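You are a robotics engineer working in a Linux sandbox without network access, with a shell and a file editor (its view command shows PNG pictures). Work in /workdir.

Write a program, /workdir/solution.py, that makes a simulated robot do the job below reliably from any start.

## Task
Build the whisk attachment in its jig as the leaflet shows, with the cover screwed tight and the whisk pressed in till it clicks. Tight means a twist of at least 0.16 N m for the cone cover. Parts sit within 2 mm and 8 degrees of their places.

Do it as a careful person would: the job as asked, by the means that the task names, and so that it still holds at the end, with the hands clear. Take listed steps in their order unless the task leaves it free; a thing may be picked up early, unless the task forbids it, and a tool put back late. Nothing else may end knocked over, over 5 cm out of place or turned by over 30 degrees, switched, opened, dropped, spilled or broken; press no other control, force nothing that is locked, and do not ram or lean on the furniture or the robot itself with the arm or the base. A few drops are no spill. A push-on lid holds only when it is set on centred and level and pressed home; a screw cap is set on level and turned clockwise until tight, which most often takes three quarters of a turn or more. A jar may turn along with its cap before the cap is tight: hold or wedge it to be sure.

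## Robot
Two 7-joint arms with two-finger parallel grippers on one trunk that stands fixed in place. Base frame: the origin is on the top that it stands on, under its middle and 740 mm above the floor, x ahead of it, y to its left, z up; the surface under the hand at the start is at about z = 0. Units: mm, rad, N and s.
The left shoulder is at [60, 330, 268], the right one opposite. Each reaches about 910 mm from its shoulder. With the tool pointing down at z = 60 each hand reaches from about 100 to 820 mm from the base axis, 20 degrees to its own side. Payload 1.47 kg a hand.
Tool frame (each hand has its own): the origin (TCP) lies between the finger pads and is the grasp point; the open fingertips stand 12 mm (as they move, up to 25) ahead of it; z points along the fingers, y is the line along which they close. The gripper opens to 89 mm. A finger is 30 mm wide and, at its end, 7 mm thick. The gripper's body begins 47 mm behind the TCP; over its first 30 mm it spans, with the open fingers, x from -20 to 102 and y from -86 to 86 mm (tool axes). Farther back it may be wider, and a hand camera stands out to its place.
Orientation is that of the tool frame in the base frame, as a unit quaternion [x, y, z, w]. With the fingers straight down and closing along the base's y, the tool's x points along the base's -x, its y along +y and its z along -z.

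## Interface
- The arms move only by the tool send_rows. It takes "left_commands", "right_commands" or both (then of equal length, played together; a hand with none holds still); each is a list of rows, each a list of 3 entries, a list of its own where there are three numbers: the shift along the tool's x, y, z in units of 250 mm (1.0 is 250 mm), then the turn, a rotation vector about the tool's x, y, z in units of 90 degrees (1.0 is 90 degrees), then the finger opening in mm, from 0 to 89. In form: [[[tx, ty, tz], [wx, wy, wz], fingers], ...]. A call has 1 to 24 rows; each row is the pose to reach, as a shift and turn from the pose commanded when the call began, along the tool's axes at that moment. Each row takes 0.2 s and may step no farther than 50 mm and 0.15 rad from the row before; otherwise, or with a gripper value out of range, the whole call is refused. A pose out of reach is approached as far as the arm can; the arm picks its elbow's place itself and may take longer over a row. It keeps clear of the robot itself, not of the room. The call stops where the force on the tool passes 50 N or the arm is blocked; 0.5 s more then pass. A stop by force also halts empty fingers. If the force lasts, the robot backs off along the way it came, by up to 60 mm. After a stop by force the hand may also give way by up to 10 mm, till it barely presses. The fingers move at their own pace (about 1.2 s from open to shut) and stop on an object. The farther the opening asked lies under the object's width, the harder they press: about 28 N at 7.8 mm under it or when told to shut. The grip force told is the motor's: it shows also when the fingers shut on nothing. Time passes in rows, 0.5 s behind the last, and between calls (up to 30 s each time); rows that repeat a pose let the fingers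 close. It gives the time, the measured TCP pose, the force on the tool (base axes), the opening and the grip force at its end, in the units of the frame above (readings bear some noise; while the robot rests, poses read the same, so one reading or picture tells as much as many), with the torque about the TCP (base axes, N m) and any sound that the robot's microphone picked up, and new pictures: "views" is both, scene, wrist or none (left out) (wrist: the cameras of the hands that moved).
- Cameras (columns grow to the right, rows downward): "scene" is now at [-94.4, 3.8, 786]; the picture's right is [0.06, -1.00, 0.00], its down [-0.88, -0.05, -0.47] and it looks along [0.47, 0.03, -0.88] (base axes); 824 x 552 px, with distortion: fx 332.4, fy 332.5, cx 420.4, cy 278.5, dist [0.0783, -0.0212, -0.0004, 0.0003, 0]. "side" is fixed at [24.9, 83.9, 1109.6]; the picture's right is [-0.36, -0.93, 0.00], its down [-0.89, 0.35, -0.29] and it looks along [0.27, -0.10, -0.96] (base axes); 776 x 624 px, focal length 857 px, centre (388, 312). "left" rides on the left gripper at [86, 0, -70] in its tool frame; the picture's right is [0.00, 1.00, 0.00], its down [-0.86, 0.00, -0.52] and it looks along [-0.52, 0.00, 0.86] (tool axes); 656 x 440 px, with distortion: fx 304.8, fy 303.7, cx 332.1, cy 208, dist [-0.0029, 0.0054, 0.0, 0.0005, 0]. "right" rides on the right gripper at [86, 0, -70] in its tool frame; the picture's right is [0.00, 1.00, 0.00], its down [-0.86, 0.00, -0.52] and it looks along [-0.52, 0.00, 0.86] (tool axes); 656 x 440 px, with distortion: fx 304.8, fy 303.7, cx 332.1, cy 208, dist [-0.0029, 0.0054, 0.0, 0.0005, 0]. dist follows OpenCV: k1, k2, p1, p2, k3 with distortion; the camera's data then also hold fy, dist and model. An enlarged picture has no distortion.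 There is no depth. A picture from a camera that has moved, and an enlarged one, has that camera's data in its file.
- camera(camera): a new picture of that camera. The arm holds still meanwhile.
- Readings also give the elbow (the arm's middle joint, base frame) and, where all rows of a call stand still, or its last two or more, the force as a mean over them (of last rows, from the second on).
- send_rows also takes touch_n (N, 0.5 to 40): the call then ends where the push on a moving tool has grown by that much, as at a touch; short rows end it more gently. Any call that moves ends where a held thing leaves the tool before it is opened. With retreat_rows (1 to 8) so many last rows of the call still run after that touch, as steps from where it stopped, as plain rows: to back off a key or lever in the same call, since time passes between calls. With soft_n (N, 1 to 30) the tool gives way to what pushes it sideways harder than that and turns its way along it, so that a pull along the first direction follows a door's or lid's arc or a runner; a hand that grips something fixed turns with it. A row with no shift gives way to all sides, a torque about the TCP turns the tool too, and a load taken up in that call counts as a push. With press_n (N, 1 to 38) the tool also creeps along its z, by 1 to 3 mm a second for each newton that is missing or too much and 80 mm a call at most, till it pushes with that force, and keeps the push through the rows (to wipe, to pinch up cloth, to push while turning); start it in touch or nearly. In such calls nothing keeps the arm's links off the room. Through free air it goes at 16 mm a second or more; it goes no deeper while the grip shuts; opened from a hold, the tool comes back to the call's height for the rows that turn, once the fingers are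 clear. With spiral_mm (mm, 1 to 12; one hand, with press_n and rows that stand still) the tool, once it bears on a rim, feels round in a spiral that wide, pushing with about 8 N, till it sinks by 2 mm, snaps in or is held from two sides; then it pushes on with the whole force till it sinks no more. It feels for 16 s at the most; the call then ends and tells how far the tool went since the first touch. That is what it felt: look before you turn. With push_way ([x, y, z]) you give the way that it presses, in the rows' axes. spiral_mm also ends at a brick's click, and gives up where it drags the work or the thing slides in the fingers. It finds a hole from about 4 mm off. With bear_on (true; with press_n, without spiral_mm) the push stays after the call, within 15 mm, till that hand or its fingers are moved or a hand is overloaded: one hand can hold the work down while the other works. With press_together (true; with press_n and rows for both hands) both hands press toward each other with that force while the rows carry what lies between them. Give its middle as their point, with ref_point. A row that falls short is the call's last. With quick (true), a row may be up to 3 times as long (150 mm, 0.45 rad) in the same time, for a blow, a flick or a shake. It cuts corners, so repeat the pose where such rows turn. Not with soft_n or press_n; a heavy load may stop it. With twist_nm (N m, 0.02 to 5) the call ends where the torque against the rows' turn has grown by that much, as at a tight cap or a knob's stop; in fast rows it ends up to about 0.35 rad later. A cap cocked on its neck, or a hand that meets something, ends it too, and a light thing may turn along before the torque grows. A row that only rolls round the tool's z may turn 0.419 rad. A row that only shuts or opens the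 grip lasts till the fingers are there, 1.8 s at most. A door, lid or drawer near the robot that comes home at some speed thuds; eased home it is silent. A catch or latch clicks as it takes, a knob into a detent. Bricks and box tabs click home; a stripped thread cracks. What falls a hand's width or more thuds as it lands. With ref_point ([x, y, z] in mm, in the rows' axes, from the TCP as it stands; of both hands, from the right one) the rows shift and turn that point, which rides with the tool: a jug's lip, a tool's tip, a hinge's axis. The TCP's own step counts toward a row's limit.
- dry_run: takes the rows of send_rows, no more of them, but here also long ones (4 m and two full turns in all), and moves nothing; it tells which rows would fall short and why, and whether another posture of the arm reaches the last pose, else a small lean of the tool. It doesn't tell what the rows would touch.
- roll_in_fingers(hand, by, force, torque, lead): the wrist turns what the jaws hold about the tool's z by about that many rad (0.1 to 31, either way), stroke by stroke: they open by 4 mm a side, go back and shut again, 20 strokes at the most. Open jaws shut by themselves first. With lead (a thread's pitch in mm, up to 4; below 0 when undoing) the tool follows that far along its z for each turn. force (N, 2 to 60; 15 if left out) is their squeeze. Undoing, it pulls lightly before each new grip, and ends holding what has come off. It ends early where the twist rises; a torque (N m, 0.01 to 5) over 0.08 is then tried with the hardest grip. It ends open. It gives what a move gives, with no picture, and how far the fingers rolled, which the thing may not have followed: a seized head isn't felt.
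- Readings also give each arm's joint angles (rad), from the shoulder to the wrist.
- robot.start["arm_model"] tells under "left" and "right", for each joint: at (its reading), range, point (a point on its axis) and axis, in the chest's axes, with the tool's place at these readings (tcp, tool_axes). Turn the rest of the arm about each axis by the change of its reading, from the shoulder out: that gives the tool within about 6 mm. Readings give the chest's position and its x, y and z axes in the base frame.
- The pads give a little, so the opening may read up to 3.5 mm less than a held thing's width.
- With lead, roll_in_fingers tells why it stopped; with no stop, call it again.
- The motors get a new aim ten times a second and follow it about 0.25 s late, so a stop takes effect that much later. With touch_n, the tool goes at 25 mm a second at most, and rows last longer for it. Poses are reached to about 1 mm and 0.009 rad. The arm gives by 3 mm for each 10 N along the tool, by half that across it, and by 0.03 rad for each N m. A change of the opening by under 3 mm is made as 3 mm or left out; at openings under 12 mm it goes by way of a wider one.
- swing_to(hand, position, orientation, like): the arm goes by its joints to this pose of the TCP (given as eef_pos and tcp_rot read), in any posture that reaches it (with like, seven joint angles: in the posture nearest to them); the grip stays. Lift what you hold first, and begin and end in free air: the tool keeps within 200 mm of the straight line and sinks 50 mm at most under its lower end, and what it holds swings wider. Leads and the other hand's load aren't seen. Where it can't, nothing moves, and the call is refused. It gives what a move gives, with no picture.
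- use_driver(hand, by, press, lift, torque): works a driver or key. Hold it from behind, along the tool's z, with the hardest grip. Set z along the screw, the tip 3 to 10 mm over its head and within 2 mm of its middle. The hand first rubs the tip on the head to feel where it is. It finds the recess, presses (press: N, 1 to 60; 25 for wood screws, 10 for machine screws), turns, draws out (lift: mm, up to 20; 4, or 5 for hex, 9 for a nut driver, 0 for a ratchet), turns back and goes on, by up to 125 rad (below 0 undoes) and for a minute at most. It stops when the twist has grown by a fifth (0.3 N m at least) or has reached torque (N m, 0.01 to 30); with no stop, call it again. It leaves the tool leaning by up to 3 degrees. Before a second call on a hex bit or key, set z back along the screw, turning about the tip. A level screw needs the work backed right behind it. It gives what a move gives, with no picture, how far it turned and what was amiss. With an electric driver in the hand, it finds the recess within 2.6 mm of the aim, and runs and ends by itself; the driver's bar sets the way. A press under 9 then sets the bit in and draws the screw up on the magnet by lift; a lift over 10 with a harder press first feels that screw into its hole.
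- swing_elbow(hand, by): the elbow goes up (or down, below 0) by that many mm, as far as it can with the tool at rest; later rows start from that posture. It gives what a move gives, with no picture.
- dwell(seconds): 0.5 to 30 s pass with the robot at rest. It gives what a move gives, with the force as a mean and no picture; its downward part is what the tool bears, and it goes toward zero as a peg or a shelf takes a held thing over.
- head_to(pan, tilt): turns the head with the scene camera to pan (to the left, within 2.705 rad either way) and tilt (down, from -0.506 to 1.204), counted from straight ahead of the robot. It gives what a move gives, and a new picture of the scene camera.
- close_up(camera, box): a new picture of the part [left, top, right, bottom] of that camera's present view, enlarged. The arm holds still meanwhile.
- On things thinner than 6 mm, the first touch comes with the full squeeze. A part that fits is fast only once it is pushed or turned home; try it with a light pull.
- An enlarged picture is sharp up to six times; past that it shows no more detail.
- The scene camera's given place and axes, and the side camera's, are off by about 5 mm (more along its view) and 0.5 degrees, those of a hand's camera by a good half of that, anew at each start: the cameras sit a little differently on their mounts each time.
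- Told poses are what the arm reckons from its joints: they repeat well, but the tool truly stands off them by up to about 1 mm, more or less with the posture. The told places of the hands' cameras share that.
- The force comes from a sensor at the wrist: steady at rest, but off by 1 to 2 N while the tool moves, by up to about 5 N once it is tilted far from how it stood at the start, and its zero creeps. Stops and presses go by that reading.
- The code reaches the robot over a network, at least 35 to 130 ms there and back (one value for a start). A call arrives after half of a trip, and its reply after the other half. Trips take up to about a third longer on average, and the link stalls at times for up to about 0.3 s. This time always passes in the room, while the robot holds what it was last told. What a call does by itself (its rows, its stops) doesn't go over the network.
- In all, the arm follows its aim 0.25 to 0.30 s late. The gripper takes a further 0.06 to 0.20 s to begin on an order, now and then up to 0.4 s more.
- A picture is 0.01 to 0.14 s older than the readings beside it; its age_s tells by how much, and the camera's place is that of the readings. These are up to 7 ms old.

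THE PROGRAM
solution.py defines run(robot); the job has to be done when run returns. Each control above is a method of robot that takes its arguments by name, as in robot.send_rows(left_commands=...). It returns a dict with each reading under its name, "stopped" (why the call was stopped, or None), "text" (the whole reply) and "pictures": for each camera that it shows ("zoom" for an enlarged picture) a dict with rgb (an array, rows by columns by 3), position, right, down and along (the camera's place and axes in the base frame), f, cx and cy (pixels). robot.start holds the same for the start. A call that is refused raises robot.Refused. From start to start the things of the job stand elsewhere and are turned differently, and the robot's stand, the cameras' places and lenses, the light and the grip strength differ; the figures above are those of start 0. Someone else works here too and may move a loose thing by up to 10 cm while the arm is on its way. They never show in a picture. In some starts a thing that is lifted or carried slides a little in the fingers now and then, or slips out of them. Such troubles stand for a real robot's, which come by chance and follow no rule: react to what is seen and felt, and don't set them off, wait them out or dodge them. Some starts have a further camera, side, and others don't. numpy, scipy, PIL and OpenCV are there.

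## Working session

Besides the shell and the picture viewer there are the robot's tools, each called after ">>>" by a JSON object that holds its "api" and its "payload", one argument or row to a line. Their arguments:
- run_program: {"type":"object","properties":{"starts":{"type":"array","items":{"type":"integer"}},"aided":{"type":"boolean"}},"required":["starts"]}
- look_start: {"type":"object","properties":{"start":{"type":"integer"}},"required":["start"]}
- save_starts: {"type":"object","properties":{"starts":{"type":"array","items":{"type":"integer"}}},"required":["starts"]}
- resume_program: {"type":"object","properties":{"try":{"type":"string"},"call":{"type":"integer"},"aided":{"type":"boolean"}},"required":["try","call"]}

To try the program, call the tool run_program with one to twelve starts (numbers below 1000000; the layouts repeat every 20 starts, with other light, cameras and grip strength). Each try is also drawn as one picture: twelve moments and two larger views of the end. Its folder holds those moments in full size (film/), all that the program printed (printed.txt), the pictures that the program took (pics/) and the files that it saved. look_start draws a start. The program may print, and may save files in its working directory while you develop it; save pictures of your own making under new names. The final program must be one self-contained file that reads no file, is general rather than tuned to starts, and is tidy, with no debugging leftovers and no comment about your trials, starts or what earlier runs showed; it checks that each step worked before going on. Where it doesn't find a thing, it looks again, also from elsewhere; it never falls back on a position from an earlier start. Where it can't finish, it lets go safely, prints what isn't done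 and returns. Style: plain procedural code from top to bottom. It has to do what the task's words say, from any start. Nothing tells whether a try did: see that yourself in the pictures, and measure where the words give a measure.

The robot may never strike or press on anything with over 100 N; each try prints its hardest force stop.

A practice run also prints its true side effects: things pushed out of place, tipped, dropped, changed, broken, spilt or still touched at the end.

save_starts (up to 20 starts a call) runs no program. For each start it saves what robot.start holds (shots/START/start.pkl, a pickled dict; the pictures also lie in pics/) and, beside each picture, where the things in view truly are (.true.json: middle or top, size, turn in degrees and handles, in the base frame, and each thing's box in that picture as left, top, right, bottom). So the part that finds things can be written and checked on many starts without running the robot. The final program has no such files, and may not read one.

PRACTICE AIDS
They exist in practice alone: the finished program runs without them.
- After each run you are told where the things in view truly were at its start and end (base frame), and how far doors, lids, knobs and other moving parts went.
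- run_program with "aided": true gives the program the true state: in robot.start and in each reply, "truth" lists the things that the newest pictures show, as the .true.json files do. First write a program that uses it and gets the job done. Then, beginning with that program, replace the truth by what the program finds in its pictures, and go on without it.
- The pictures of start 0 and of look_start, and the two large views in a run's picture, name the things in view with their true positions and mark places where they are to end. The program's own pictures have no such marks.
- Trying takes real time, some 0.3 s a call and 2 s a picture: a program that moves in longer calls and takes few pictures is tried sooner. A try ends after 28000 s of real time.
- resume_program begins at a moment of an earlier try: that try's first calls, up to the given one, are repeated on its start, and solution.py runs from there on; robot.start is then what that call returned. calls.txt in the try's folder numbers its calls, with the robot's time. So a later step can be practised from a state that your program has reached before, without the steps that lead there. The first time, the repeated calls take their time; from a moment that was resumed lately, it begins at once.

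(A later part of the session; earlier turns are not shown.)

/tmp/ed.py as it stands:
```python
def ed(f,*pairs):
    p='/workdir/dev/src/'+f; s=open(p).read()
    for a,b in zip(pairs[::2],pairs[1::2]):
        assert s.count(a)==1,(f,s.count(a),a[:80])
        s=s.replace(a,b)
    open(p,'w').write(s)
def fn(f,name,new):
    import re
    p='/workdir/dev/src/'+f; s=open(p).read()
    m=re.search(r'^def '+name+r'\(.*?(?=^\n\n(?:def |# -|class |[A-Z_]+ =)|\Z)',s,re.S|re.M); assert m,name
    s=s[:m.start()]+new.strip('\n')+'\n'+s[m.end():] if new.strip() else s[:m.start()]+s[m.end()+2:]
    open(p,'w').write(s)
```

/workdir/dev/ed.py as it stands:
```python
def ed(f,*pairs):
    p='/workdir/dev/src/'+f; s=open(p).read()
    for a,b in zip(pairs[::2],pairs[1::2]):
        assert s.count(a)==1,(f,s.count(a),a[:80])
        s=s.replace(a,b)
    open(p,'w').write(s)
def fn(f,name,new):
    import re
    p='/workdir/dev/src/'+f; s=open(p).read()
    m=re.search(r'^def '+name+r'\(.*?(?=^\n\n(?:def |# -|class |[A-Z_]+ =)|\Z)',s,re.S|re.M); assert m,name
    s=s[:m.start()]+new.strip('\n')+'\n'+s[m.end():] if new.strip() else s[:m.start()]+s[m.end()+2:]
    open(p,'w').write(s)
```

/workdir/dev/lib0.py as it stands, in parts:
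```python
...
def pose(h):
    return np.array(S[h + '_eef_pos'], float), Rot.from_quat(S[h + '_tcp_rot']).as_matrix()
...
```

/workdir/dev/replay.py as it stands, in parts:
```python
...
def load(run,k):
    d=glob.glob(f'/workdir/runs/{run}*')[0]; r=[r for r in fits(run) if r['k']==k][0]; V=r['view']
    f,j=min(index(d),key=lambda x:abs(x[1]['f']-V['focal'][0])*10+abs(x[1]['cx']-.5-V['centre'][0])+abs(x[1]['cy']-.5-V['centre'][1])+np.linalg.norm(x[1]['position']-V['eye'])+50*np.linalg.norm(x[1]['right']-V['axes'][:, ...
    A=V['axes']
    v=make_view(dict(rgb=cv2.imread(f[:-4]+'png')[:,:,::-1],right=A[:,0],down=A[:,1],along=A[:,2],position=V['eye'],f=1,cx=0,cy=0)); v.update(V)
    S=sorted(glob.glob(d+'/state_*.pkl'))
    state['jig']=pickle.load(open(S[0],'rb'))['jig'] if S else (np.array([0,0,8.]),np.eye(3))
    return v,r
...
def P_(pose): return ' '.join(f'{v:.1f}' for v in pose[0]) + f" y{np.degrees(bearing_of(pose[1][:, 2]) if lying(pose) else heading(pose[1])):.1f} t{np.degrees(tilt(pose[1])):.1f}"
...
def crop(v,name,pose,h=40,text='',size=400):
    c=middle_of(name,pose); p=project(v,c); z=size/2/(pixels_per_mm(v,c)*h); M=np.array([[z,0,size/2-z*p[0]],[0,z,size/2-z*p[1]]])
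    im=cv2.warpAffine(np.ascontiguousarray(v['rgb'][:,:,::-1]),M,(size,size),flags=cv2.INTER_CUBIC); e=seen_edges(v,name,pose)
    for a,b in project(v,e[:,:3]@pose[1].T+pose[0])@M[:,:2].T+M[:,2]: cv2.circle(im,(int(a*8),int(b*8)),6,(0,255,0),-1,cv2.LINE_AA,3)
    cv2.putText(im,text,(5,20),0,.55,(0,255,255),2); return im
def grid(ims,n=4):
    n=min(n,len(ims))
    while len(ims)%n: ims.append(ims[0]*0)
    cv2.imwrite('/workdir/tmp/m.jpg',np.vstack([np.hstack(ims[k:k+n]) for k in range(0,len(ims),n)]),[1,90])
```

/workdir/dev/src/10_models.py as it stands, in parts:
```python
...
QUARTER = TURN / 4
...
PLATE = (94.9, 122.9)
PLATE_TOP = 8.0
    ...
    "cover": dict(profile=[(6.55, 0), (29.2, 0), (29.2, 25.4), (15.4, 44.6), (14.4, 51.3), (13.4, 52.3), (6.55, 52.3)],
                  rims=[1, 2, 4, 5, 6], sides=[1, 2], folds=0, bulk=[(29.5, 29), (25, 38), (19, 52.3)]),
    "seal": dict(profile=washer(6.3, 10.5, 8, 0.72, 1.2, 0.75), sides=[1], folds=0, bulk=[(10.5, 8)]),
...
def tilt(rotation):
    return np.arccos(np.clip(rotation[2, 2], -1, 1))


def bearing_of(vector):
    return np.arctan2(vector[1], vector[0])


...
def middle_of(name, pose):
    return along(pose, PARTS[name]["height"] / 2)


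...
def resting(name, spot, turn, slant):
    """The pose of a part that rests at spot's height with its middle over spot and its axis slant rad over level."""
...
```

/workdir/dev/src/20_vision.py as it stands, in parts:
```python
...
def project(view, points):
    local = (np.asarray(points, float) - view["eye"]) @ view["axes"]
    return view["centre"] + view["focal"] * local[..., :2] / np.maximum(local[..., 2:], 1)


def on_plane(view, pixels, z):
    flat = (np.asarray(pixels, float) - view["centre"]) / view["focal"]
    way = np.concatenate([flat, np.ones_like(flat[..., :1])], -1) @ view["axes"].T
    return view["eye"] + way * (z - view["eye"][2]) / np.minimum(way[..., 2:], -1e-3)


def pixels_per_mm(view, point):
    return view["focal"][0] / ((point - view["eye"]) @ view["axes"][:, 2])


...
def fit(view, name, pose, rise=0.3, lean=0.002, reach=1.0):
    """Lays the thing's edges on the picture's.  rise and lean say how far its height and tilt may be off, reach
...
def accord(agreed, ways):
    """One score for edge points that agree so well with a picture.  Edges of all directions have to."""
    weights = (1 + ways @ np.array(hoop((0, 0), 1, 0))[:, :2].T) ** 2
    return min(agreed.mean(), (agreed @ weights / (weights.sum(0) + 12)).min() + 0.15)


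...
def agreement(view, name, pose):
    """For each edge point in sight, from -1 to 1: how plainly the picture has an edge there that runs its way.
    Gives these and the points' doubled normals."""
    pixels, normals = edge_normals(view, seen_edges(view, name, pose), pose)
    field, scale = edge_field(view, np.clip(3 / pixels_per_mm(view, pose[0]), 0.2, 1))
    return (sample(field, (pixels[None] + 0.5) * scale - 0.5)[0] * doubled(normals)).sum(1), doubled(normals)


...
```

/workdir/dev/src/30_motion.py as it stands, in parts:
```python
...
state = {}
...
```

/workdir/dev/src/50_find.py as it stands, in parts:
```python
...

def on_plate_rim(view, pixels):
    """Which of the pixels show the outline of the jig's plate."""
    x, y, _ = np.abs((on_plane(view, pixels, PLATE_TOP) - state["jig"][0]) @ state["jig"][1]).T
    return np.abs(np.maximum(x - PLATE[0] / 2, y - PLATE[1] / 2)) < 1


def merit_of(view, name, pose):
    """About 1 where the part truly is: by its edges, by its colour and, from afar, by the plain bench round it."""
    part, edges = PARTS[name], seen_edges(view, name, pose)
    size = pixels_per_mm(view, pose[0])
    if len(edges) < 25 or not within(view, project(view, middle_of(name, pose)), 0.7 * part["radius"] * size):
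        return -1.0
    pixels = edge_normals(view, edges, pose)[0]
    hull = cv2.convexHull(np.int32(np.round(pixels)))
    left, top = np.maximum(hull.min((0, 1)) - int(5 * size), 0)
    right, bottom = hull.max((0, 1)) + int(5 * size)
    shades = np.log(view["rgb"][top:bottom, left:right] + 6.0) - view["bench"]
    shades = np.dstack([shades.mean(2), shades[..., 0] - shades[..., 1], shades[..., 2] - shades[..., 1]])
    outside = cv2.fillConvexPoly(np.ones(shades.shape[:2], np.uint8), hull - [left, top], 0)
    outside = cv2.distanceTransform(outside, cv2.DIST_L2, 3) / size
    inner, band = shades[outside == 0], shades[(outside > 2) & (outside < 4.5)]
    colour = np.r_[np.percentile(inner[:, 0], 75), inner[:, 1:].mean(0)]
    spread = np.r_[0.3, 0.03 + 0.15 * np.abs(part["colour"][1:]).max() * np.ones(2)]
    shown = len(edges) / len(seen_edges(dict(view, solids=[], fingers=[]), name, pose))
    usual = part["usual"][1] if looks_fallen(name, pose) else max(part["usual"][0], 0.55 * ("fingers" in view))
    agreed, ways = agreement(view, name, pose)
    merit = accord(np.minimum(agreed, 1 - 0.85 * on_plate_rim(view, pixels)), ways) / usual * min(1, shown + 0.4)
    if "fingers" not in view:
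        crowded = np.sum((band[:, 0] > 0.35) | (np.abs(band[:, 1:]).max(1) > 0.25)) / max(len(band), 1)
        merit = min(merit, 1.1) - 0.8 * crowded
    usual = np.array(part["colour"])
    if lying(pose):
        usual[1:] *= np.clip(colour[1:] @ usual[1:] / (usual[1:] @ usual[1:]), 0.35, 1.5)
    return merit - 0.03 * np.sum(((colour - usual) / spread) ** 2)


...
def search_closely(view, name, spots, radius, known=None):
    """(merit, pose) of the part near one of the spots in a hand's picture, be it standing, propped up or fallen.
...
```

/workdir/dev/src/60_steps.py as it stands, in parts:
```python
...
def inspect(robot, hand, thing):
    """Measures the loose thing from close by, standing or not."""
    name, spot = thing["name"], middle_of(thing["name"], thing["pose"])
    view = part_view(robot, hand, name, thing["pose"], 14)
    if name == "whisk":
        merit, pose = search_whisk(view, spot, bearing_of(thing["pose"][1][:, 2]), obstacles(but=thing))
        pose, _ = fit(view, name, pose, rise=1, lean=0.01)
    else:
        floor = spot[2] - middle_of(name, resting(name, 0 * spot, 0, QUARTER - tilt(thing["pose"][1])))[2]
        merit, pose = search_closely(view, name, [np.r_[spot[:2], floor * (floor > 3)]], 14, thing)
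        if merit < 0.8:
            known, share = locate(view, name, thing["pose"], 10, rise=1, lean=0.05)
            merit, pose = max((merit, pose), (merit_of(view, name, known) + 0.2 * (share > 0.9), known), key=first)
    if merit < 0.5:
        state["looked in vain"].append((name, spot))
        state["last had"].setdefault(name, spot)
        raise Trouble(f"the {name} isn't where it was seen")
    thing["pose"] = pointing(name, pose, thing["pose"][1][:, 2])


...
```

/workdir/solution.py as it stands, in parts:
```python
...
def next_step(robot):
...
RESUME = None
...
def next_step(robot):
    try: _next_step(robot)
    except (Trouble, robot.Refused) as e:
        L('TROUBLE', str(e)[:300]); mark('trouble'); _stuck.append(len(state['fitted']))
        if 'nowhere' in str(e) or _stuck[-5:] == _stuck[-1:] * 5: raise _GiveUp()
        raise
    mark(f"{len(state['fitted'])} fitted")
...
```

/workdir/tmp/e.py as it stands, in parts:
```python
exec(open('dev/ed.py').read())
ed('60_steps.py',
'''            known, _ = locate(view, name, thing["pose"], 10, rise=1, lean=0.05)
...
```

View /workdir/tmp/m.jpg

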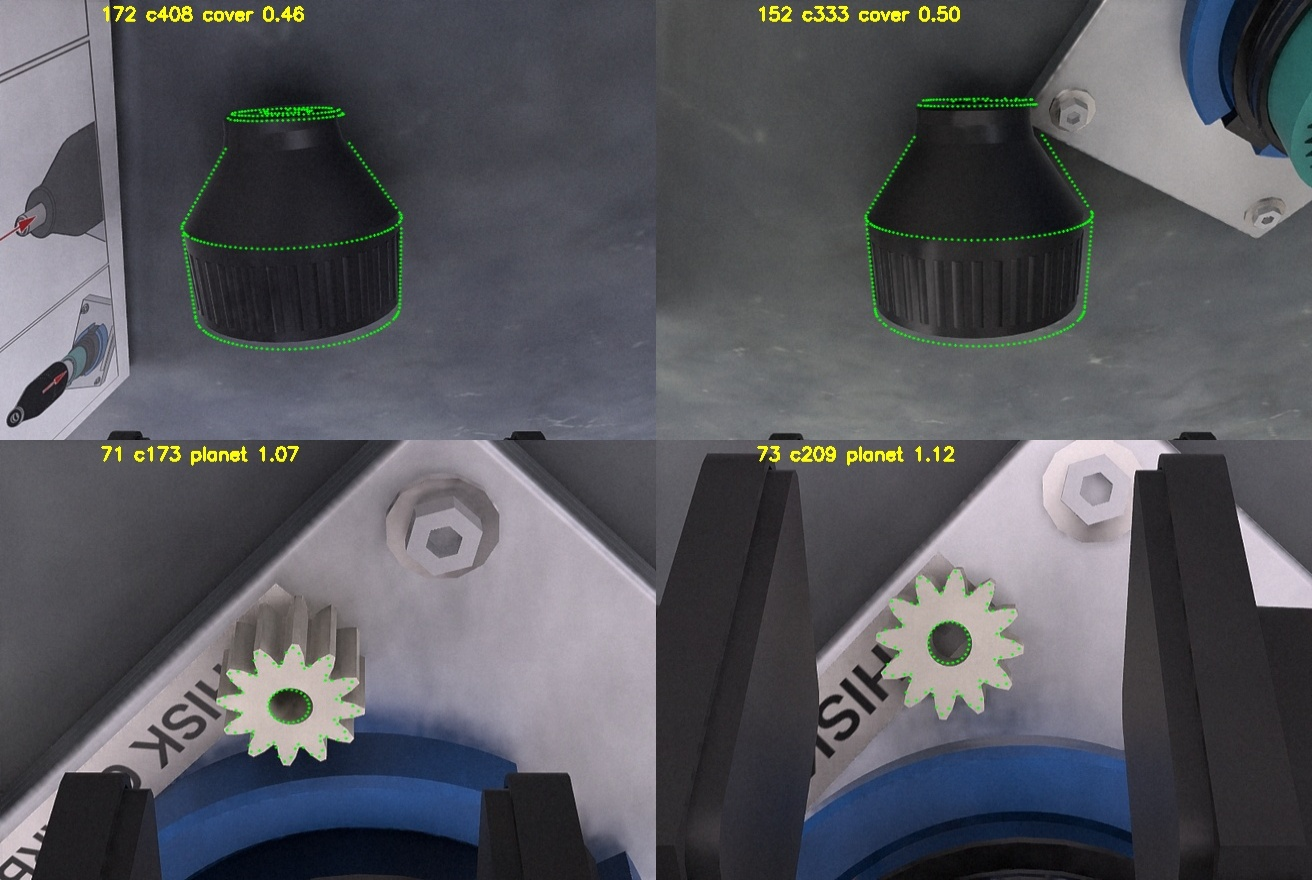

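```bash
cd /workdir; grep -n "def floor_at" -A10 dev/src/*.py; grep -n "def jig_discs" -A16 dev/src/*.py | cut -d- -f3-; cat dev/src/20_vision.py | sed -n 1,260p
```

```text
dev/src/40_room.py:46:def floor_at(spot, blocks):
dev/src/40_room.py-47-    """The point on the bench, or on top of the discs that stand there, at this spot."""
dev/src/40_room.py-48-    return np.r_[spot[:2], blocks[gaps(spot[None], blocks)[0] < 0, 3].max(initial=0)]
dev/src/40_room.py-49-
dev/src/40_room.py-50-
dev/src/40_room.py-51-def stack_top():
dev/src/40_room.py-52-    return max([PLATE_TOP + 8] + [discs(thing["name"], thing["pose"])[:, 3].max() for thing in state["fitted"]])
dev/src/40_room.py-53-
dev/src/40_room.py-54-
dev/src/40_room.py-55-def finger_points(opening):
dev/src/40_room.py-56-    gap, tip = opening / 2, tip_reach(opening)
dev/src/40_room.py:31:def jig_discs(jig):
    nuts = [[*(jig[0] + jig[1] @ [37 * x, 51 * y, 0])[:2], 6, PLATE_TOP + 4] for x in (-1, 1) for y in (-1, 1)]
    return np.vstack([slab(jig, 95, 123, PLATE_TOP), [[*jig[0][:2], 37, PLATE_TOP + 8]], nuts])


def obstacles(but=None):
    """Everything on the bench as discs, but for the given thing."""
    things = [thing for thing in state["loose"] + state["fitted"] if thing is not but]
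    return np.vstack([state["furniture"]] + [discs(thing["name"], thing["pose"]) for thing in things])


def tall_furniture():
    return state["furniture"][state["furniture"][:, 3] > 30]


def floor_at(spot, blocks):
    """The point on the bench, or on top of the discs that stand there, at this spot."""

# ---------------------------------------------------------------- measuring in pictures


def make_view(picture, position=None):
    """A picture with its camera: axes holds right, down and along as columns."""
    u, _, v = np.linalg.svd(np.stack([picture["right"], picture["down"], picture["along"]], 1))
    image = cv2.GaussianBlur(16 * np.sqrt(picture["rgb"].astype(np.float32) + 4), (0, 0), 1.0)
    grain = np.median(np.linalg.norm(image[::3, 1:] - image[::3, :-1], axis=2))
    return dict(rgb=picture["rgb"], image=image, grain=max(grain, 0.5), axes=u @ v,
                eye=np.array(picture["position"] if position is None else position, float),
                focal=np.array([picture["f"], picture.get("fy", picture["f"])]),
                centre=np.array([picture["cx"], picture["cy"]]) - 0.5)


def remounted(view, error):
    """The view with its camera shifted and turned by error, given in the camera's axes."""
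    return dict(view, eye=view["eye"] + view["axes"] @ error[:3],
                axes=view["axes"] @ Rotation.from_rotvec(error[3:]).as_matrix())


def project(view, points):
    local = (np.asarray(points, float) - view["eye"]) @ view["axes"]
    return view["centre"] + view["focal"] * local[..., :2] / np.maximum(local[..., 2:], 1)


def on_plane(view, pixels, z):
    flat = (np.asarray(pixels, float) - view["centre"]) / view["focal"]
    way = np.concatenate([flat, np.ones_like(flat[..., :1])], -1) @ view["axes"].T
    return view["eye"] + way * (z - view["eye"][2]) / np.minimum(way[..., 2:], -1e-3)


def pixels_per_mm(view, point):
    return view["focal"][0] / ((point - view["eye"]) @ view["axes"][:, 2])


def within(view, pixels, margin=3):
    return ((pixels > margin) & (pixels < np.array(view["rgb"].shape[1::-1]) - 1 - margin)).all(-1)


def sample(image, pixels):
    pixels = pixels.astype(np.float32)
    return cv2.remap(image, pixels[..., 0], pixels[..., 1], cv2.INTER_LINEAR, borderMode=cv2.BORDER_REPLICATE)


def seen_edges(view, name, pose):
    """The thing's edges, in its own frame, that lie in the picture and aren't hidden by fingers or other parts.
    Where those of a fallen part crowd together, they are thinned out."""
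    position, rotation = pose
    edges = part_edges(name, (view["eye"] - position) @ rotation, looks_fallen(name, pose))
    points = edges[:, :3] @ rotation.T + position
    pixels = project(view, points)
    keep = within(view, pixels)
    for hull, origin, outward in view.get("fingers", []):
        covered = np.array([cv2.pointPolygonTest(hull, tuple(pixel), False) > 0 for pixel in pixels.tolist()], bool)
        keep &= ~(covered & ((points - origin) @ outward > 0.5))
    for other, (origin, axes) in view.get("solids", []):
        keep &= ~shaded(PARTS[other]["profile"], (points - origin) @ axes, (view["eye"] - origin) @ axes)
    edges, pixels = edges[keep], pixels[keep]
    if name in PARTS and name != "whisk" and looks_fallen(name, pose):
        edges = edges[np.unique(pixels // (0.9 * pixels_per_mm(view, position)) @ [1, 1j], return_index=True)[1]]
    return edges


def edge_normals(view, edges, pose):
    position, rotation = pose
    points = edges[:, :3] @ rotation.T + position
    pixels = project(view, points)
    tangents = project(view, points + 0.05 * edges[:, 3:] @ rotation.T) - pixels
    tangents /= np.linalg.norm(tangents, axis=1, keepdims=True) + 1e-9
    return pixels, tangents[:, ::-1] * [-1, 1]


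def snap(view, edges, pose, reach):
    """For each edge point: the picture's edge near it (within reach pixels), its normal and a weight."""
    pixels, normals = edge_normals(view, edges, pose)
    steps = np.arange(-np.ceil(reach) - 1, np.ceil(reach) + 1.1, 0.5)
    line = pixels[:, None] + steps[:, None] * normals[:, None]
    aside = 1.5 * normals[:, None, ::-1] * [-1, 1]
    shades = sum(sample(view["image"], line + k * aside) for k in (-1, 0, 1)) / 3
    slope = np.linalg.norm(shades[:, 2:] - shades[:, :-2], axis=2)
    inner, steps = slope[:, 1:-1], steps[2:-2]
    merit = np.sqrt(inner) * (inner >= slope[:, 2:]) * (inner >= slope[:, :-2]) * np.exp(-(steps / reach) ** 2)
    rows, best = np.arange(len(pixels)), merit.argmax(1)
    a, b, c = slope[rows, best], slope[rows, best + 1], slope[rows, best + 2]
    offset = np.clip(steps[best] + 0.25 * (a - c) / np.minimum(a - 2 * b + c, -1e-6), -reach - 1, reach + 1)
    weight = np.clip((b - 1.3 * view["grain"]) / (3 + 2 * view["grain"]), 0, 1) * (merit.max(1) > 0)
    return pixels + offset[:, None] * normals, normals, weight


def solve(misses, start, slack, guess, soft):
    """One robust Gauss-Newton step from guess; each unknown is tied to start within its slack."""
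    now = misses(guess)
    jacobian = np.stack([(misses(guess + 1e-4 * unit) - now) / 1e-4 for unit in np.eye(len(guess))], 1)
    tie = (3 * soft / np.asarray(slack, float)) ** 2
    step = np.zeros(len(guess))
    for _ in range(5):
        weighted = jacobian.T / (1 + ((now + jacobian @ step) / soft) ** 2)
        step = -np.linalg.solve(weighted @ jacobian + np.diag(tie), weighted @ now + tie * (guess - start))
    return guess + step


def nudged(pose, change, pivot):
    """The pose shifted by change[:3] and turned by change[3:] about the point pivot mm up its axis."""
    position, rotation = pose
    turned = Rotation.from_rotvec(change[3:]).as_matrix() @ rotation
    return position + change[:3] + pivot * (rotation[:, 2] - turned[:, 2]), turned


def fit(view, name, pose, rise=0.3, lean=0.002, reach=1.0):
    """Lays the thing's edges on the picture's.  rise and lean say how far its height and tilt may be off, reach
    how far (mm) its edges.  Gives the pose and the share of its edges that were found."""
    part = PARTS.get(name, dict(height=0, folds=2))
    slack = [5, 5, rise, lean, lean, 0.3 if part["folds"] or lying(pose) else 1e-4]
    pivot, change, share = min(part["height"], 45) * 0.7, np.zeros(6), 0.0
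    for pixels in np.geomspace(max(3, reach * pixels_per_mm(view, pose[0])), 2, 6).tolist() + [2]:
        edges = seen_edges(view, name, nudged(pose, change, pivot))
        if len(edges) < 25:
            return pose, 0.0
        found, normals, weight = snap(view, edges, nudged(pose, change, pivot), pixels)

        def misses(trial):
            position, rotation = nudged(pose, trial, pivot)
            return ((project(view, edges[:, :3] @ rotation.T + position) - found) * normals).sum(1)

        change = solve(lambda trial: weight * misses(trial), np.zeros(6), slack, change, pixels / 4)
        share = np.mean(np.minimum(2 * weight, 1) * (np.abs(misses(change)) < 1.2))
    return nudged(pose, change, pivot), share


def doubled(ways):
    """The vectors at twice their angles, so that opposite ones agree."""
    return np.stack([ways[..., 0] ** 2 - ways[..., 1] ** 2, 2 * ways[..., 0] * ways[..., 1]], -1)


def edge_field(view, scale):
    """The picture's edges at a reduced scale, each as a vector at twice its angle and of length up to 1."""
    key = round(scale, 1)
    fields = view.setdefault("fields", {})
    if key not in fields:
        image = cv2.resize(view["image"], None, fx=key, fy=key, interpolation=cv2.INTER_AREA)
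        gx, gy = cv2.Scharr(image, -1, 1, 0) / 32, cv2.Scharr(image, -1, 0, 1) / 32
        field = np.dstack([(gx * gx - gy * gy).sum(2), (2 * gx * gy).sum(2)])
        energy = (gx * gx + gy * gy).sum(2)
        fields[key] = cv2.GaussianBlur(field / (energy + 9 + 4 * np.median(energy))[..., None], (0, 0), 0.6)
    return fields[key], key


def accord(agreed, ways):
    """One score for edge points that agree so well with a picture.  Edges of all directions have to."""
    weights = (1 + ways @ np.array(hoop((0, 0), 1, 0))[:, :2].T) ** 2
    return min(agreed.mean(), (agreed @ weights / (weights.sum(0) + 12)).min() + 0.15)


def match(view, name, pose, radius, fineness=3.0):
    """Slides the thing level by up to radius mm to where its edges agree best with the picture: (score, pose)."""
    position, rotation = pose
    edges = seen_edges(view, name, pose)
    if len(edges) < 25:
        return 0.0, pose
    middle = position + rotation @ edges[:, :3].mean(0)
    field, scale = edge_field(view, np.clip(fineness / pixels_per_mm(view, middle), 0.1, 1))
    pixels, normals = edge_normals(view, edges, pose)
    cells, ways = np.round((pixels + 0.5) * scale - 0.5).astype(int), doubled(normals)
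    low, room = cells.min(0), int(radius * pixels_per_mm(view, middle) * scale) + 1
    template = np.zeros(tuple(cells.max(0) - low + 1)[::-1] + (2,), np.float32)
    np.add.at(template, (cells[:, 1] - low[1], cells[:, 0] - low[0]), ways)
    shift = np.float32([[1, 0, room - low[0]], [0, 1, room - low[1]]])
    window = cv2.warpAffine(field, shift, (template.shape[1] + 2 * room, template.shape[0] + 2 * room))
    best = np.array(cv2.minMaxLoc(cv2.matchTemplate(window, template, cv2.TM_CCORR))[3])
    columns, rows = (cells - low + best).T
    moved = on_plane(view, project(view, middle) + (best - room) / scale, middle[2])
    agreed = (window[rows, columns] * ways).sum(1)
    return agreed.mean() if name == "whisk" else accord(agreed, ways), (position + moved - middle, rotation)


def agreement(view, name, pose):
    """For each edge point in sight, from -1 to 1: how plainly the picture has an edge there that runs its way.
    Gives these and the points' doubled normals."""
    pixels, normals = edge_normals(view, seen_edges(view, name, pose), pose)
    field, scale = edge_field(view, np.clip(3 / pixels_per_mm(view, pose[0]), 0.2, 1))
    return (sample(field, (pixels[None] + 0.5) * scale - 0.5)[0] * doubled(normals)).sum(1), doubled(normals)


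def turned_round(pose, folds, count):
    """The pose, and that many in all that differ from it by a turn about its axis."""
    return [(pose[0], pose[1] @ spin(TURN / folds * k / count)) for k in range(count)] if folds else [pose]


def locate(view, name, pose, radius, rise=0.3, lean=0.002):
    """Finds the thing within radius mm of the pose, however it is turned: (pose, share of its edges found)."""
    folds = PARTS[name]["folds"] if name in PARTS else 0
    for reach in (radius, 2.0) if radius > 4 else (radius,):
        _, pose = max((match(view, name, turned, reach) for turned in turned_round(pose, folds, 6)), key=first)
    pose, share = fit(view, name, pose, rise, lean, 0.7)
    if folds in (2, 3) and share > 0.3:
        pose = max(turned_round(pose, folds, 45), key=lambda turned: np.sum(agreement(view, name, turned)[0] - 0.25))
        pose, share = fit(view, name, pose, rise, lean, 0.7)
    return pose, share
```

```bash
cd /workdir; export OMP_NUM_THREADS=1; cat > tmp/c1.py <<'E'
exec(open('dev/replay.py').read())
state.update(fitted=[],loose=[])
ims=[]
for run,k in (('058_start268',172),('058_start270',152)):
    v,r=load(run,k); pose=r['out']
    v['bench']=np.log(np.median(v["rgb"][:len(v["rgb"]) * 2 // 3:4, ::4], (0, 1)) + 6)
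    print(P_(pose), merit_of(v,'cover',pose), accord(*agreement(v,'cover',pose)), v['bench'])
    w=dict(v,rgb=np.uint8(255*(v['rgb']/255)**0.6))
    im=crop(w,'cover',pose,42,size=640); ims.append(im)
    w2=dict(w); 
    c=middle_of('cover',pose); p=project(v,c); z=640/2/(pixels_per_mm(v,c)*42); M=np.array([[z,0,320-z*p[0]],[0,z,320-z*p[1]]])
    ims.append(cv2.warpAffine(np.ascontiguousarray(w['rgb'][:,:,::-1]),M,(640,640),flags=cv2.INTER_CUBIC))
grid(ims,2)
E
python tmp/c1.py
```

```text
472.3 211.5 41.6 y-72.8 t120.7 0.4478310921716813 0.3104935877162737 [4.30406509 4.31748811 4.4308168 ]
421.6 95.9 43.4 y-60.5 t121.5 0.4563586300899327 0.32588477991190107 [4.35670883 4.39444915 4.40671925]
```

View /workdir/tmp/m.jpg

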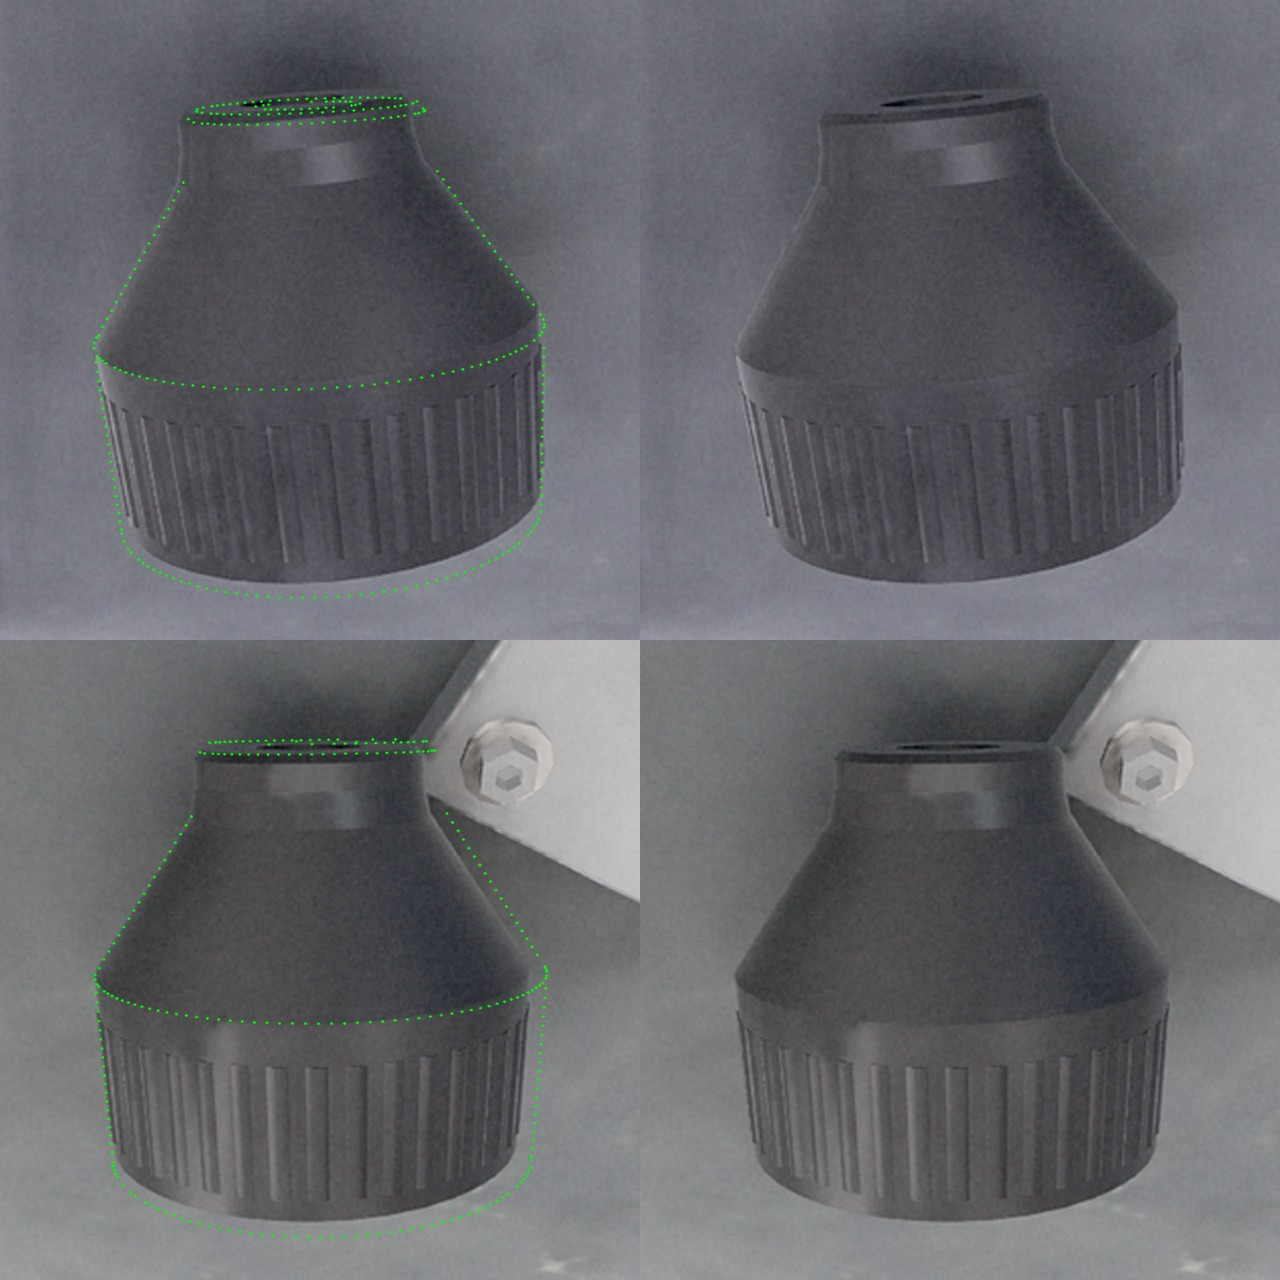

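```bash
cd /workdir; export OMP_NUM_THREADS=1; grep -n "def resting" -A12 dev/src/10_models.py; grep -n "def looks_fallen" -A6 dev/src/10_models.py; grep -n "def part_edges" -A45 dev/src/10_models.py;  cat > tmp/c1.py <<'E'
exec(open('dev/replay.py').read())
state.update(fitted=[],loose=[])
ims=[]
for run,k in (('058_start268',172),('058_start270',152)):
    v,r=load(run,k); pose=r['out']
    v['bench']=np.log(np.median(v["rgb"][:len(v["rgb"]) * 2 // 3:4, ::4], (0, 1)) + 6)
    best=[]
    for d in (0,2,4,6,8):
        c=middle_of('cover',pose); ray=(c-v['eye'])/np.linalg.norm(c-v['eye'])
        p=(pose[0]+ray*d,pose[1])
        for reach in (3,2,1): p,s=fit(v,'cover',p,rise=6,lean=0.1,reach=reach)
        print(d,P_(p),round(s,2),round(merit_of(v,'cover',p),2)); best.append((merit_of(v,'cover',p),p))
    p=max(best,key=first)[1]
    print('rest',P_(resting('cover',middle_of('cover',p)*[1,1,0],bearing_of(p[1][:,2]),QUARTER-tilt(p[1]))), middle_of('cover',p))
    w=dict(v,rgb=np.uint8(255*(v['rgb']/255)**0.6))
    ims.append(crop(w,'cover',p,42,size=640))
grid(ims,2)
E
python tmp/c1.py
```

```text
196:def resting(name, spot, turn, slant):
197-    """The pose of a part that rests at spot's height with its middle over spot and its axis slant rad over level."""
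198-    part = PARTS[name]
199-    rotation = spin(turn) @ Rotation.from_rotvec([0, QUARTER - slant, 0]).as_matrix()
200-    tops = [top for _, top in part["bulk"]]
201-    lowest = min(z * np.sin(slant) - radius * np.cos(slant)
202-                 for (radius, top), bottom in zip(part["bulk"], [0] + tops) for z in (bottom, top))
203-    return np.r_[spot[:2] - part["height"] / 2 * rotation[:2, 2], spot[2] - lowest], rotation
204-
205-
206-def wrap(angle, period=TURN):
207-    return (angle + period / 2) % period - period / 2
208-
175:def looks_fallen(name, pose):
176-    """Whether the thing shows the edges of a fallen one; a small gear does at a slight tilt."""
177-    return not upright(pose) or name in SMALL_GEARS and askew(pose)
178-
179-
180-def along(pose, height):
181-    """The point so far up a thing's axis."""
281:def part_edges(name, eye, fallen):
282-    """Points and tangents on the edges of a thing that show from eye, all in the thing's own frame."""
283-    if name not in PARTS:
284-        return jig_edges(eye) if name == "jig" else rectangle(60, 130)
285-    part = shape_of(name, fallen)
286-    edges = [lathe_edges(part["profile"], part.get("rims"), part.get("sides", []), eye), line_edges(name, fallen)]
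287-    solids = [(part["profile"], np.zeros(3))]
288-    if part.get("pins"):
289-        edges += [lathe_edges(PIN, [2, 3], [1], eye - spot) + np.r_[spot, 0, 0, 0] for spot in PIN_SPOTS]
290-        solids += [(PIN, spot) for spot in PIN_SPOTS]
291-    if part.get("wires"):
292-        edges.append(wire_edges(eye))
293-    edges = np.vstack(edges)
294-    for profile, spot in solids:
295-        edges = edges[~shaded(profile, edges[:, :3] - spot, eye - spot)]
296-    return edges
297-
0 470.9 213.2 38.5 y-68.6 t121.7 0.74 0.9
2 470.9 213.2 38.5 y-68.9 t121.8 0.73 0.89
4 470.8 213.2 38.5 y-68.6 t121.7 0.72 0.89
6 470.9 213.2 38.5 y-68.6 t121.7 0.74 0.89
8 471.0 215.5 36.6 y-70.0 t120.6 0.69 0.85
rest 470.9 213.2 43.6 y-68.6 t121.7 [478.96454571 192.47866248  24.7393723 ]
0 420.1 100.4 37.1 y-60.1 t119.2 0.86 0.93
2 420.1 100.4 37.1 y-60.1 t119.2 0.86 0.93
4 420.1 100.4 37.1 y-60.1 t119.2 0.86 0.93
6 420.6 101.0 38.0 y-61.0 t121.7 0.71 0.93
8 420.7 100.9 38.0 y-61.0 t121.7 0.71 0.92
rest 420.1 100.4 42.1 y-60.1 t119.2 [431.50732298  80.58487321  24.32747372]
```

View /workdir/tmp/m.jpg

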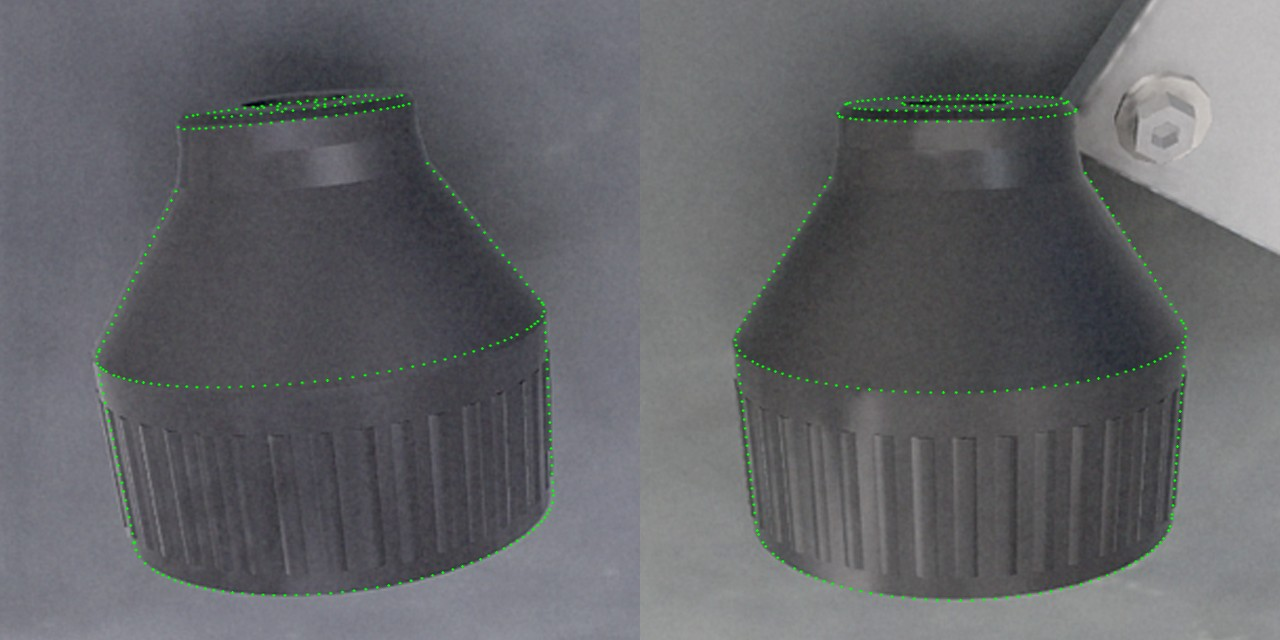

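```bash
cd /workdir; export OMP_NUM_THREADS=1; cp -r dev/src src_bak14 2>/dev/null; cat > tmp/e1.py <<'E'
exec(open('dev/ed.py').read())
ed('10_models.py', '''                  rims=[1, 2, 4, 5, 6], sides=[1, 2], folds=0, bulk=[(29.5, 29), (25, 38), (19, 52.3)]),''',
 '''                  rims=[1, 2, 4, 5, 6], sides=[1, 2], folds=0, bulk=[(29.5, 29), (25, 38), (19, 52.3)],
                  corners=[(29.3, 0), (29.3, 25.4), (13.8, 52.3)]),''',
 '''    lowest = min(z * np.sin(slant) - radius * np.cos(slant)
                 for (radius, top), bottom in zip(part["bulk"], [0] + tops) for z in (bottom, top))
''','''    steps = [(radius, z) for (radius, top), bottom in zip(part["bulk"], [0] + tops) for z in (bottom, top)]
    lowest = min(z * np.sin(slant) - radius * np.cos(slant) for radius, z in part.get("corners", steps))
''')
ed('60_steps.py','''        floor = spot[2] - middle_of(name, resting(name, 0 * spot, 0, QUARTER - tilt(thing["pose"][1])))[2]
''','''        floor = spot[2] - middle_of(name, resting(name, 0 * spot, 0, QUARTER - tilt(thing["pose"][1])))[2]
        floor = max(floor, PLATE_TOP * (beyond_plate(spot) < -3))
''')
ed('50_find.py','''def on_plate_rim(view, pixels):
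    """Which of the pixels show the outline of the jig's plate."""
    x, y, _ = np.abs((on_plane(view, pixels, PLATE_TOP) - state["jig"][0]) @ state["jig"][1]).T
    return np.abs(np.maximum(x - PLATE[0] / 2, y - PLATE[1] / 2)) < 1
''','''def beyond_plate(points):
    """How far the points lie outside the outline of the jig's plate, as seen from above."""
    x, y, _ = np.abs((points - state["jig"][0]) @ state["jig"][1]).T
    return np.maximum(x - PLATE[0] / 2, y - PLATE[1] / 2)
''','''    merit = accord(np.minimum(agreed, 1 - 0.85 * on_plate_rim(view, pixels)), ways) / usual * min(1, shown + 0.4)
''','''    on_plate_rim = np.abs(beyond_plate(on_plane(view, pixels, PLATE_TOP))) < 1
    merit = accord(np.minimum(agreed, 1 - 0.85 * on_plate_rim), ways) / usual * min(1, shown + 0.4)
''')
E
python tmp/e1.py; grep -n "on_plate_rim" dev/src/*.py dev/*.py | cut -c1-120; sed -n 28,45p dev/src/10_models.py; sed -n 55,66p dev/src/10_models.py
cat > tmp/c2.py <<'E'
exec(open('dev/replay.py').read())
state.update(fitted=[],loose=[])
for run,k,name,spot in (('058_start268',172,'cover',[480,186,0]),('058_start270',152,'cover',[433,78,0]),('058_start278',71,'planet',[346,30,8]),('058_start278',73,'planet',[346,30,8])):
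    v,r=load(run,k); t=time.time()
    m,p=search_closely(v,name,[np.array(spot,float)],14)
    print(run,round(m,2),P_(p),middle_of(name,p).round(1),beyond_plate(np.array(spot,float)),round(time.time()-t,1))
E
python tmp/c2.py; ls runs/058_start270/state* runs/058_start278/state*; grep -n MARK runs/058_start270/log.txt | tail -6;  grep -n MARK runs/058_start278/log.txt | tail -8; cat tmp/x_bush.py; cat dev/build.py
```

```text
dev/src/50_find.py:189:    on_plate_rim = np.abs(beyond_plate(on_plane(view, pixels, PLATE_TOP))) < 1
dev/src/50_find.py:190:    merit = accord(np.minimum(agreed, 1 - 0.85 * on_plate_rim), ways) / usual * min(1, shown + 0.
    side = [(r, -w / r) for r, w in flank] + [(r, w / r) for r, w in flank[::-1]]
    ring = [(r * np.cos(a + k * TURN / count), r * np.sin(a + k * TURN / count), z)
            for k in range(count) for r, a in side]
    return ring + ring[:1]


def hoop(centre, radius, z):
    return [(centre[0] + radius * np.cos(a), centre[1] + radius * np.sin(a), z) for a in np.linspace(0, TURN, 17)]


def teeth(bottom, top):
    """The edges of a small gear's teeth as they show from the side."""
    faces = [toothed(12, GEAR_FLANK, z) for z in (bottom, top)]
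    return faces + [[a, b] for a, b in zip(*faces) if np.hypot(a[0], a[1]) > 7]


def lug(x):
    root = 28.2 * np.sign(x)
GEAR_FLANK = [(5.35, 1.16), (6.45, 1.0), (7.72, 0.37)]
PIN = [(0, 7.4), (2, 7.4), (2, 21.25), (0.8, 22.5), (0, 22.5)]
WIRE_RADIUS = 0.6
WIRE = [(4.4, 50), (18.1, 99), (22.4, 118), (22.7, 128), (19.8, 139), (14.6, 149), (8.7, 155.5), (0, 158.5)]

# profile: (radius, height) round the section; rims: those of its corners that show as circles (all, if left out);
# sides: those of its edges that show as outlines; lines: further edges; fallen: all that, if it differs from the
# side; folds: turns that look alike (0: round); bulk: (radius, top) of stacked cylinders that hold it.
SHAPES = {
    "cup": dict(profile=[(6.75, 0.5), (28.9, 0.5), (28.9, 14.0), (26.2, 14.3), (26.2, 23), (25.4, 24), (24.1, 24),
                         (23.5, 23.4), (23.5, 20.6), (10.95, 20.6), (10.1, 19.8), (10.1, 15.7), (6.75, 15.7)],
                rims=[0, 1, 2, 5, 6, 8, 9, 10, 11, 12], sides=[1], lines=lug(32.4) + lug(-32.4), folds=2,
058_start268 0.87 471.0 212.9 39.0 y-68.9 t122.1 [479.  192.2  25.2] 73.44092648174502 6.5
058_start270 0.94 420.2 100.0 37.9 y-60.1 t119.7 [431.5  80.3  24.9] 16.283114348035753 4.0
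058_start278 1.33 341.5 29.6 8.0 y8.6 t0.0 [341.5  29.6  13.2] -13.380447263373021 7.5
058_start278 1.33 341.7 29.6 8.0 y8.7 t0.0 [341.7  29.6  13.1] -13.380447263373021 6.6
runs/058_start270/state_109.pkl
runs/058_start270/state_118.pkl
runs/058_start270/state_148.pkl
runs/058_start270/state_165.pkl
runs/058_start270/state_183.pkl
runs/058_start270/state_200.pkl
runs/058_start270/state_219.pkl
runs/058_start270/state_235.pkl
runs/058_start270/state_253.pkl
runs/058_start270/state_271.pkl
runs/058_start270/state_289.pkl
runs/058_start270/state_300.pkl
runs/058_start270/state_316.pkl
runs/058_start270/state_333.pkl
runs/058_start270/state_460.pkl
runs/058_start270/state_49.pkl
runs/058_start270/state_570.pkl
runs/058_start270/state_61.pkl
runs/058_start270/state_92.pkl
runs/058_start278/state_102.pkl
runs/058_start278/state_117.pkl
runs/058_start278/state_120.pkl
runs/058_start278/state_149.pkl
runs/058_start278/state_158.pkl
runs/058_start278/state_175.pkl
runs/058_start278/state_192.pkl
runs/058_start278/state_211.pkl
runs/058_start278/state_230.pkl
runs/058_start278/state_42.pkl
runs/058_start278/state_69.pkl
runs/058_start278/state_84.pkl
380:[289] MARK 11 fitted
396:[300] MARK trouble
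426:[316] MARK trouble
457:[333] MARK trouble
1526:[460] MARK 11 fitted
2574:[570] MARK trouble
154:[117] MARK 3 fitted
169:[120] MARK trouble
199:[149] MARK 4 fitted
212:[158] MARK trouble
228:[175] MARK trouble
244:[192] MARK trouble
262:[211] MARK trouble
280:[230] MARK trouble

def resumed(robot):
    state['readings'] = robot.start
    for _ in range(12):
        if len(state['fitted']) >= 2: break
        try: next_step(robot)
        except (Trouble, robot.Refused) as trouble:
            print(f"Looking again: {trouble}"); state["surveyed"] = False
    print('fitted', len(state['fitted']))
import sys,glob,base64,zlib
# build.py [extra.py ...] [--resume run call] [--final]
a=sys.argv[1:]
src=''.join(open(f).read() for f in sorted(glob.glob('/workdir/dev/src/*.py')))
if '--final' in a:
    open('/workdir/solution.py','w').write(src.rstrip()+'\n'); sys.exit()
res='None'
if '--resume' in a:
    i=a.index('--resume'); run,call=a[i+1],int(a[i+2]); del a[i:i+3]
    res=repr((call,base64.b64encode(zlib.compress(open(glob.glob(f'/workdir/runs/{run}*')[0]+f'/state_{call}.pkl','rb').read())).decode()))
open('/workdir/solution.py','w').write(src+''.join(open(f).read() for f in a)+f'\nRESUME = {res}\n'+open('/workdir/dev/debug.py').read())
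```

```bash
cd /workdir; export OMP_NUM_THREADS=1; cat > tmp/e2.py <<'E'
exec(open('dev/ed.py').read())
ed('10_models.py','''# side; folds: turns that look alike (0: round); bulk: (radius, top) of stacked cylinders that hold it.
''','''# side; folds: turns that look alike (0: round); bulk: (radius, top) of stacked cylinders that hold it; corners:
# those of its section that it can rest on, where these cylinders are too coarse.
''')
E
python tmp/e2.py; grep -n "RESUME" -B3 -A10 dev/debug.py | sed -n 1,60p
```

```text
91-def run(robot):
92-    r = _Rob(robot)
93-    try:
94:        if RESUME:
95-            import zlib
96:            state.update(pickle.loads(zlib.decompress(base64.b64decode(RESUME[1])))); _n[0] = RESUME[0]
97-            globals().get('resumed', work)(r)
98-        else:
99-            _run(r)
100-    except _GiveUp: print('GAVE UP')
101-    except Exception:
102-        L('CRASH', traceback.format_exc()); raise
103-    finally:
104-        pickle.dump(_rec, open('fits.pkl', 'wb'))
105-MOST_TROUBLES = 30
```

```bash
cd /workdir; export OMP_NUM_THREADS=1; cat > tmp/x_two.py <<'E'

def resumed(robot):
    state['readings'] = robot.start
    state['looked in vain'] = []
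    goal = len(state['fitted']) + 1
    for _ in range(9):
        if len(state['fitted']) >= goal: break
        try: next_step(robot)
        except (Trouble, robot.Refused) as trouble:
            print(f"Looking again: {trouble}"); state["surveyed"] = False
    print('fitted', len(state['fitted']), 'goal', goal)
E
python dev/build.py tmp/x_two.py --resume 058_start270 333; python - <<'E'
import base64,zlib
s=open('/workdir/solution.py').read()
other=repr((158,base64.b64encode(zlib.compress(open('/workdir/runs/058_start278/state_158.pkl','rb').read())).decode()))
s=s.replace("        if RESUME:\n","        RESUME = globals()['RESUME'] if robot.start['time_s'] > 500 else OTHER_RESUME\n        if RESUME:\n")+f"\nOTHER_RESUME = {other}\n"
open('/workdir/solution.py','w').write(s)
E
python -c "import ast;ast.parse(open('solution.py').read())"; sed -n '158p;159p' runs/058_start278/calls.txt | cut -c1-150;  sed -n '333p;334p' runs/058_start270/calls.txt | cut -c1-150
```

```text
158 338.0 s send_rows
159 341.8 s send_rows
333 675.7 s close_up
334 686.1 s send_rows
```

>>> {"api": "resume_program", "payload": {
  "try": "058_start270",
  "call": 333
}}

```text
start 270: the program ran to its end; ended at 791 s after 47 calls; force stops 0; side effects: none; picture: runs/059_start270/film.png
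truly, at the start (base frame, mm): gearbox cup middle [399.0, 214.0, 12.0], turned -34.0 degrees; wide bush middle [442.0, 142.0, 4.0], turned 47.0 degrees; sun pinion middle [273.0, -71.0, 15.0], turned 57.0 degrees; planet carrier middle [207.0, -86.0, 11.0], turned 55.0 degrees; planet gear middle [384.0, -241.0, 5.0], turned -5.0 degrees; planet gear middle [332.0, 108.0, 5.0], turned -155.0 degrees; planet gear middle [481.0, 52.0, 5.0], turned -88.0 degrees; ring gear middle [169.0, -3.0, 9.0], turned -115.0 degrees; output spindle middle [213.0, 217.0, 20.0], turned 97.0 degrees; spacer middle [229.0, 107.0, 4.0], turned 29.0 degrees; spindle bearing middle [359.0, -331.0, 4.0], turned 94.0 degrees; cone cover middle [294.0, 189.0, 26.0], turned 48.0 degrees; splash seal middle [351.0, 355.0, 4.0], turned 8.0 degrees; balloon whisk middle [399.0, -85.0, 15.0], turned -103.0 degrees; leaflet middle [615.0, 9.0, 133.0], turned -90.0 degrees; whisk holder middle [450.0, -200.0, 8.0], turned -90.0 degrees
truly, at the end (base frame, mm): gearbox cup middle [380.0, 0.0, 20.0], turned -89.0 degrees; wide bush middle [380.0, 0.0, 28.0], turned 113.0 degrees; sun pinion middle [380.0, -1.0, 32.0], turned 51.0 degrees; planet carrier middle [380.0, -1.0, 40.0], turned -5.0 degrees; planet gear middle [368.0, -6.0, 42.0], turned -26.0 degrees; planet gear middle [391.0, -8.0, 42.0], turned 169.0 degrees; planet gear middle [382.0, 12.0, 42.0], turned -85.0 degrees; ring gear middle [380.0, 0.0, 38.0], turned -110.0 degrees; output spindle middle [381.0, -1.0, 67.0], turned -4.0 degrees; spacer middle [380.0, -1.0, 59.0], turned 16.0 degrees; spindle bearing middle [381.0, -1.0, 67.0], turned 97.0 degrees; cone cover middle [380.0, 0.0, 56.0], turned -92.0 degrees; splash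 seal middle [351.0, 355.0, 4.0], turned 8.0 degrees; balloon whisk middle [399.0, -85.0, 15.0], turned -103.0 degrees; leaflet middle [615.0, 9.0, 133.0], turned -90.0 degrees; whisk holder middle [450.0, -200.0, 8.0], turned -90.0 degrees
Looking again: the cover isn't where it was seen
fitted 12 goal 12
```

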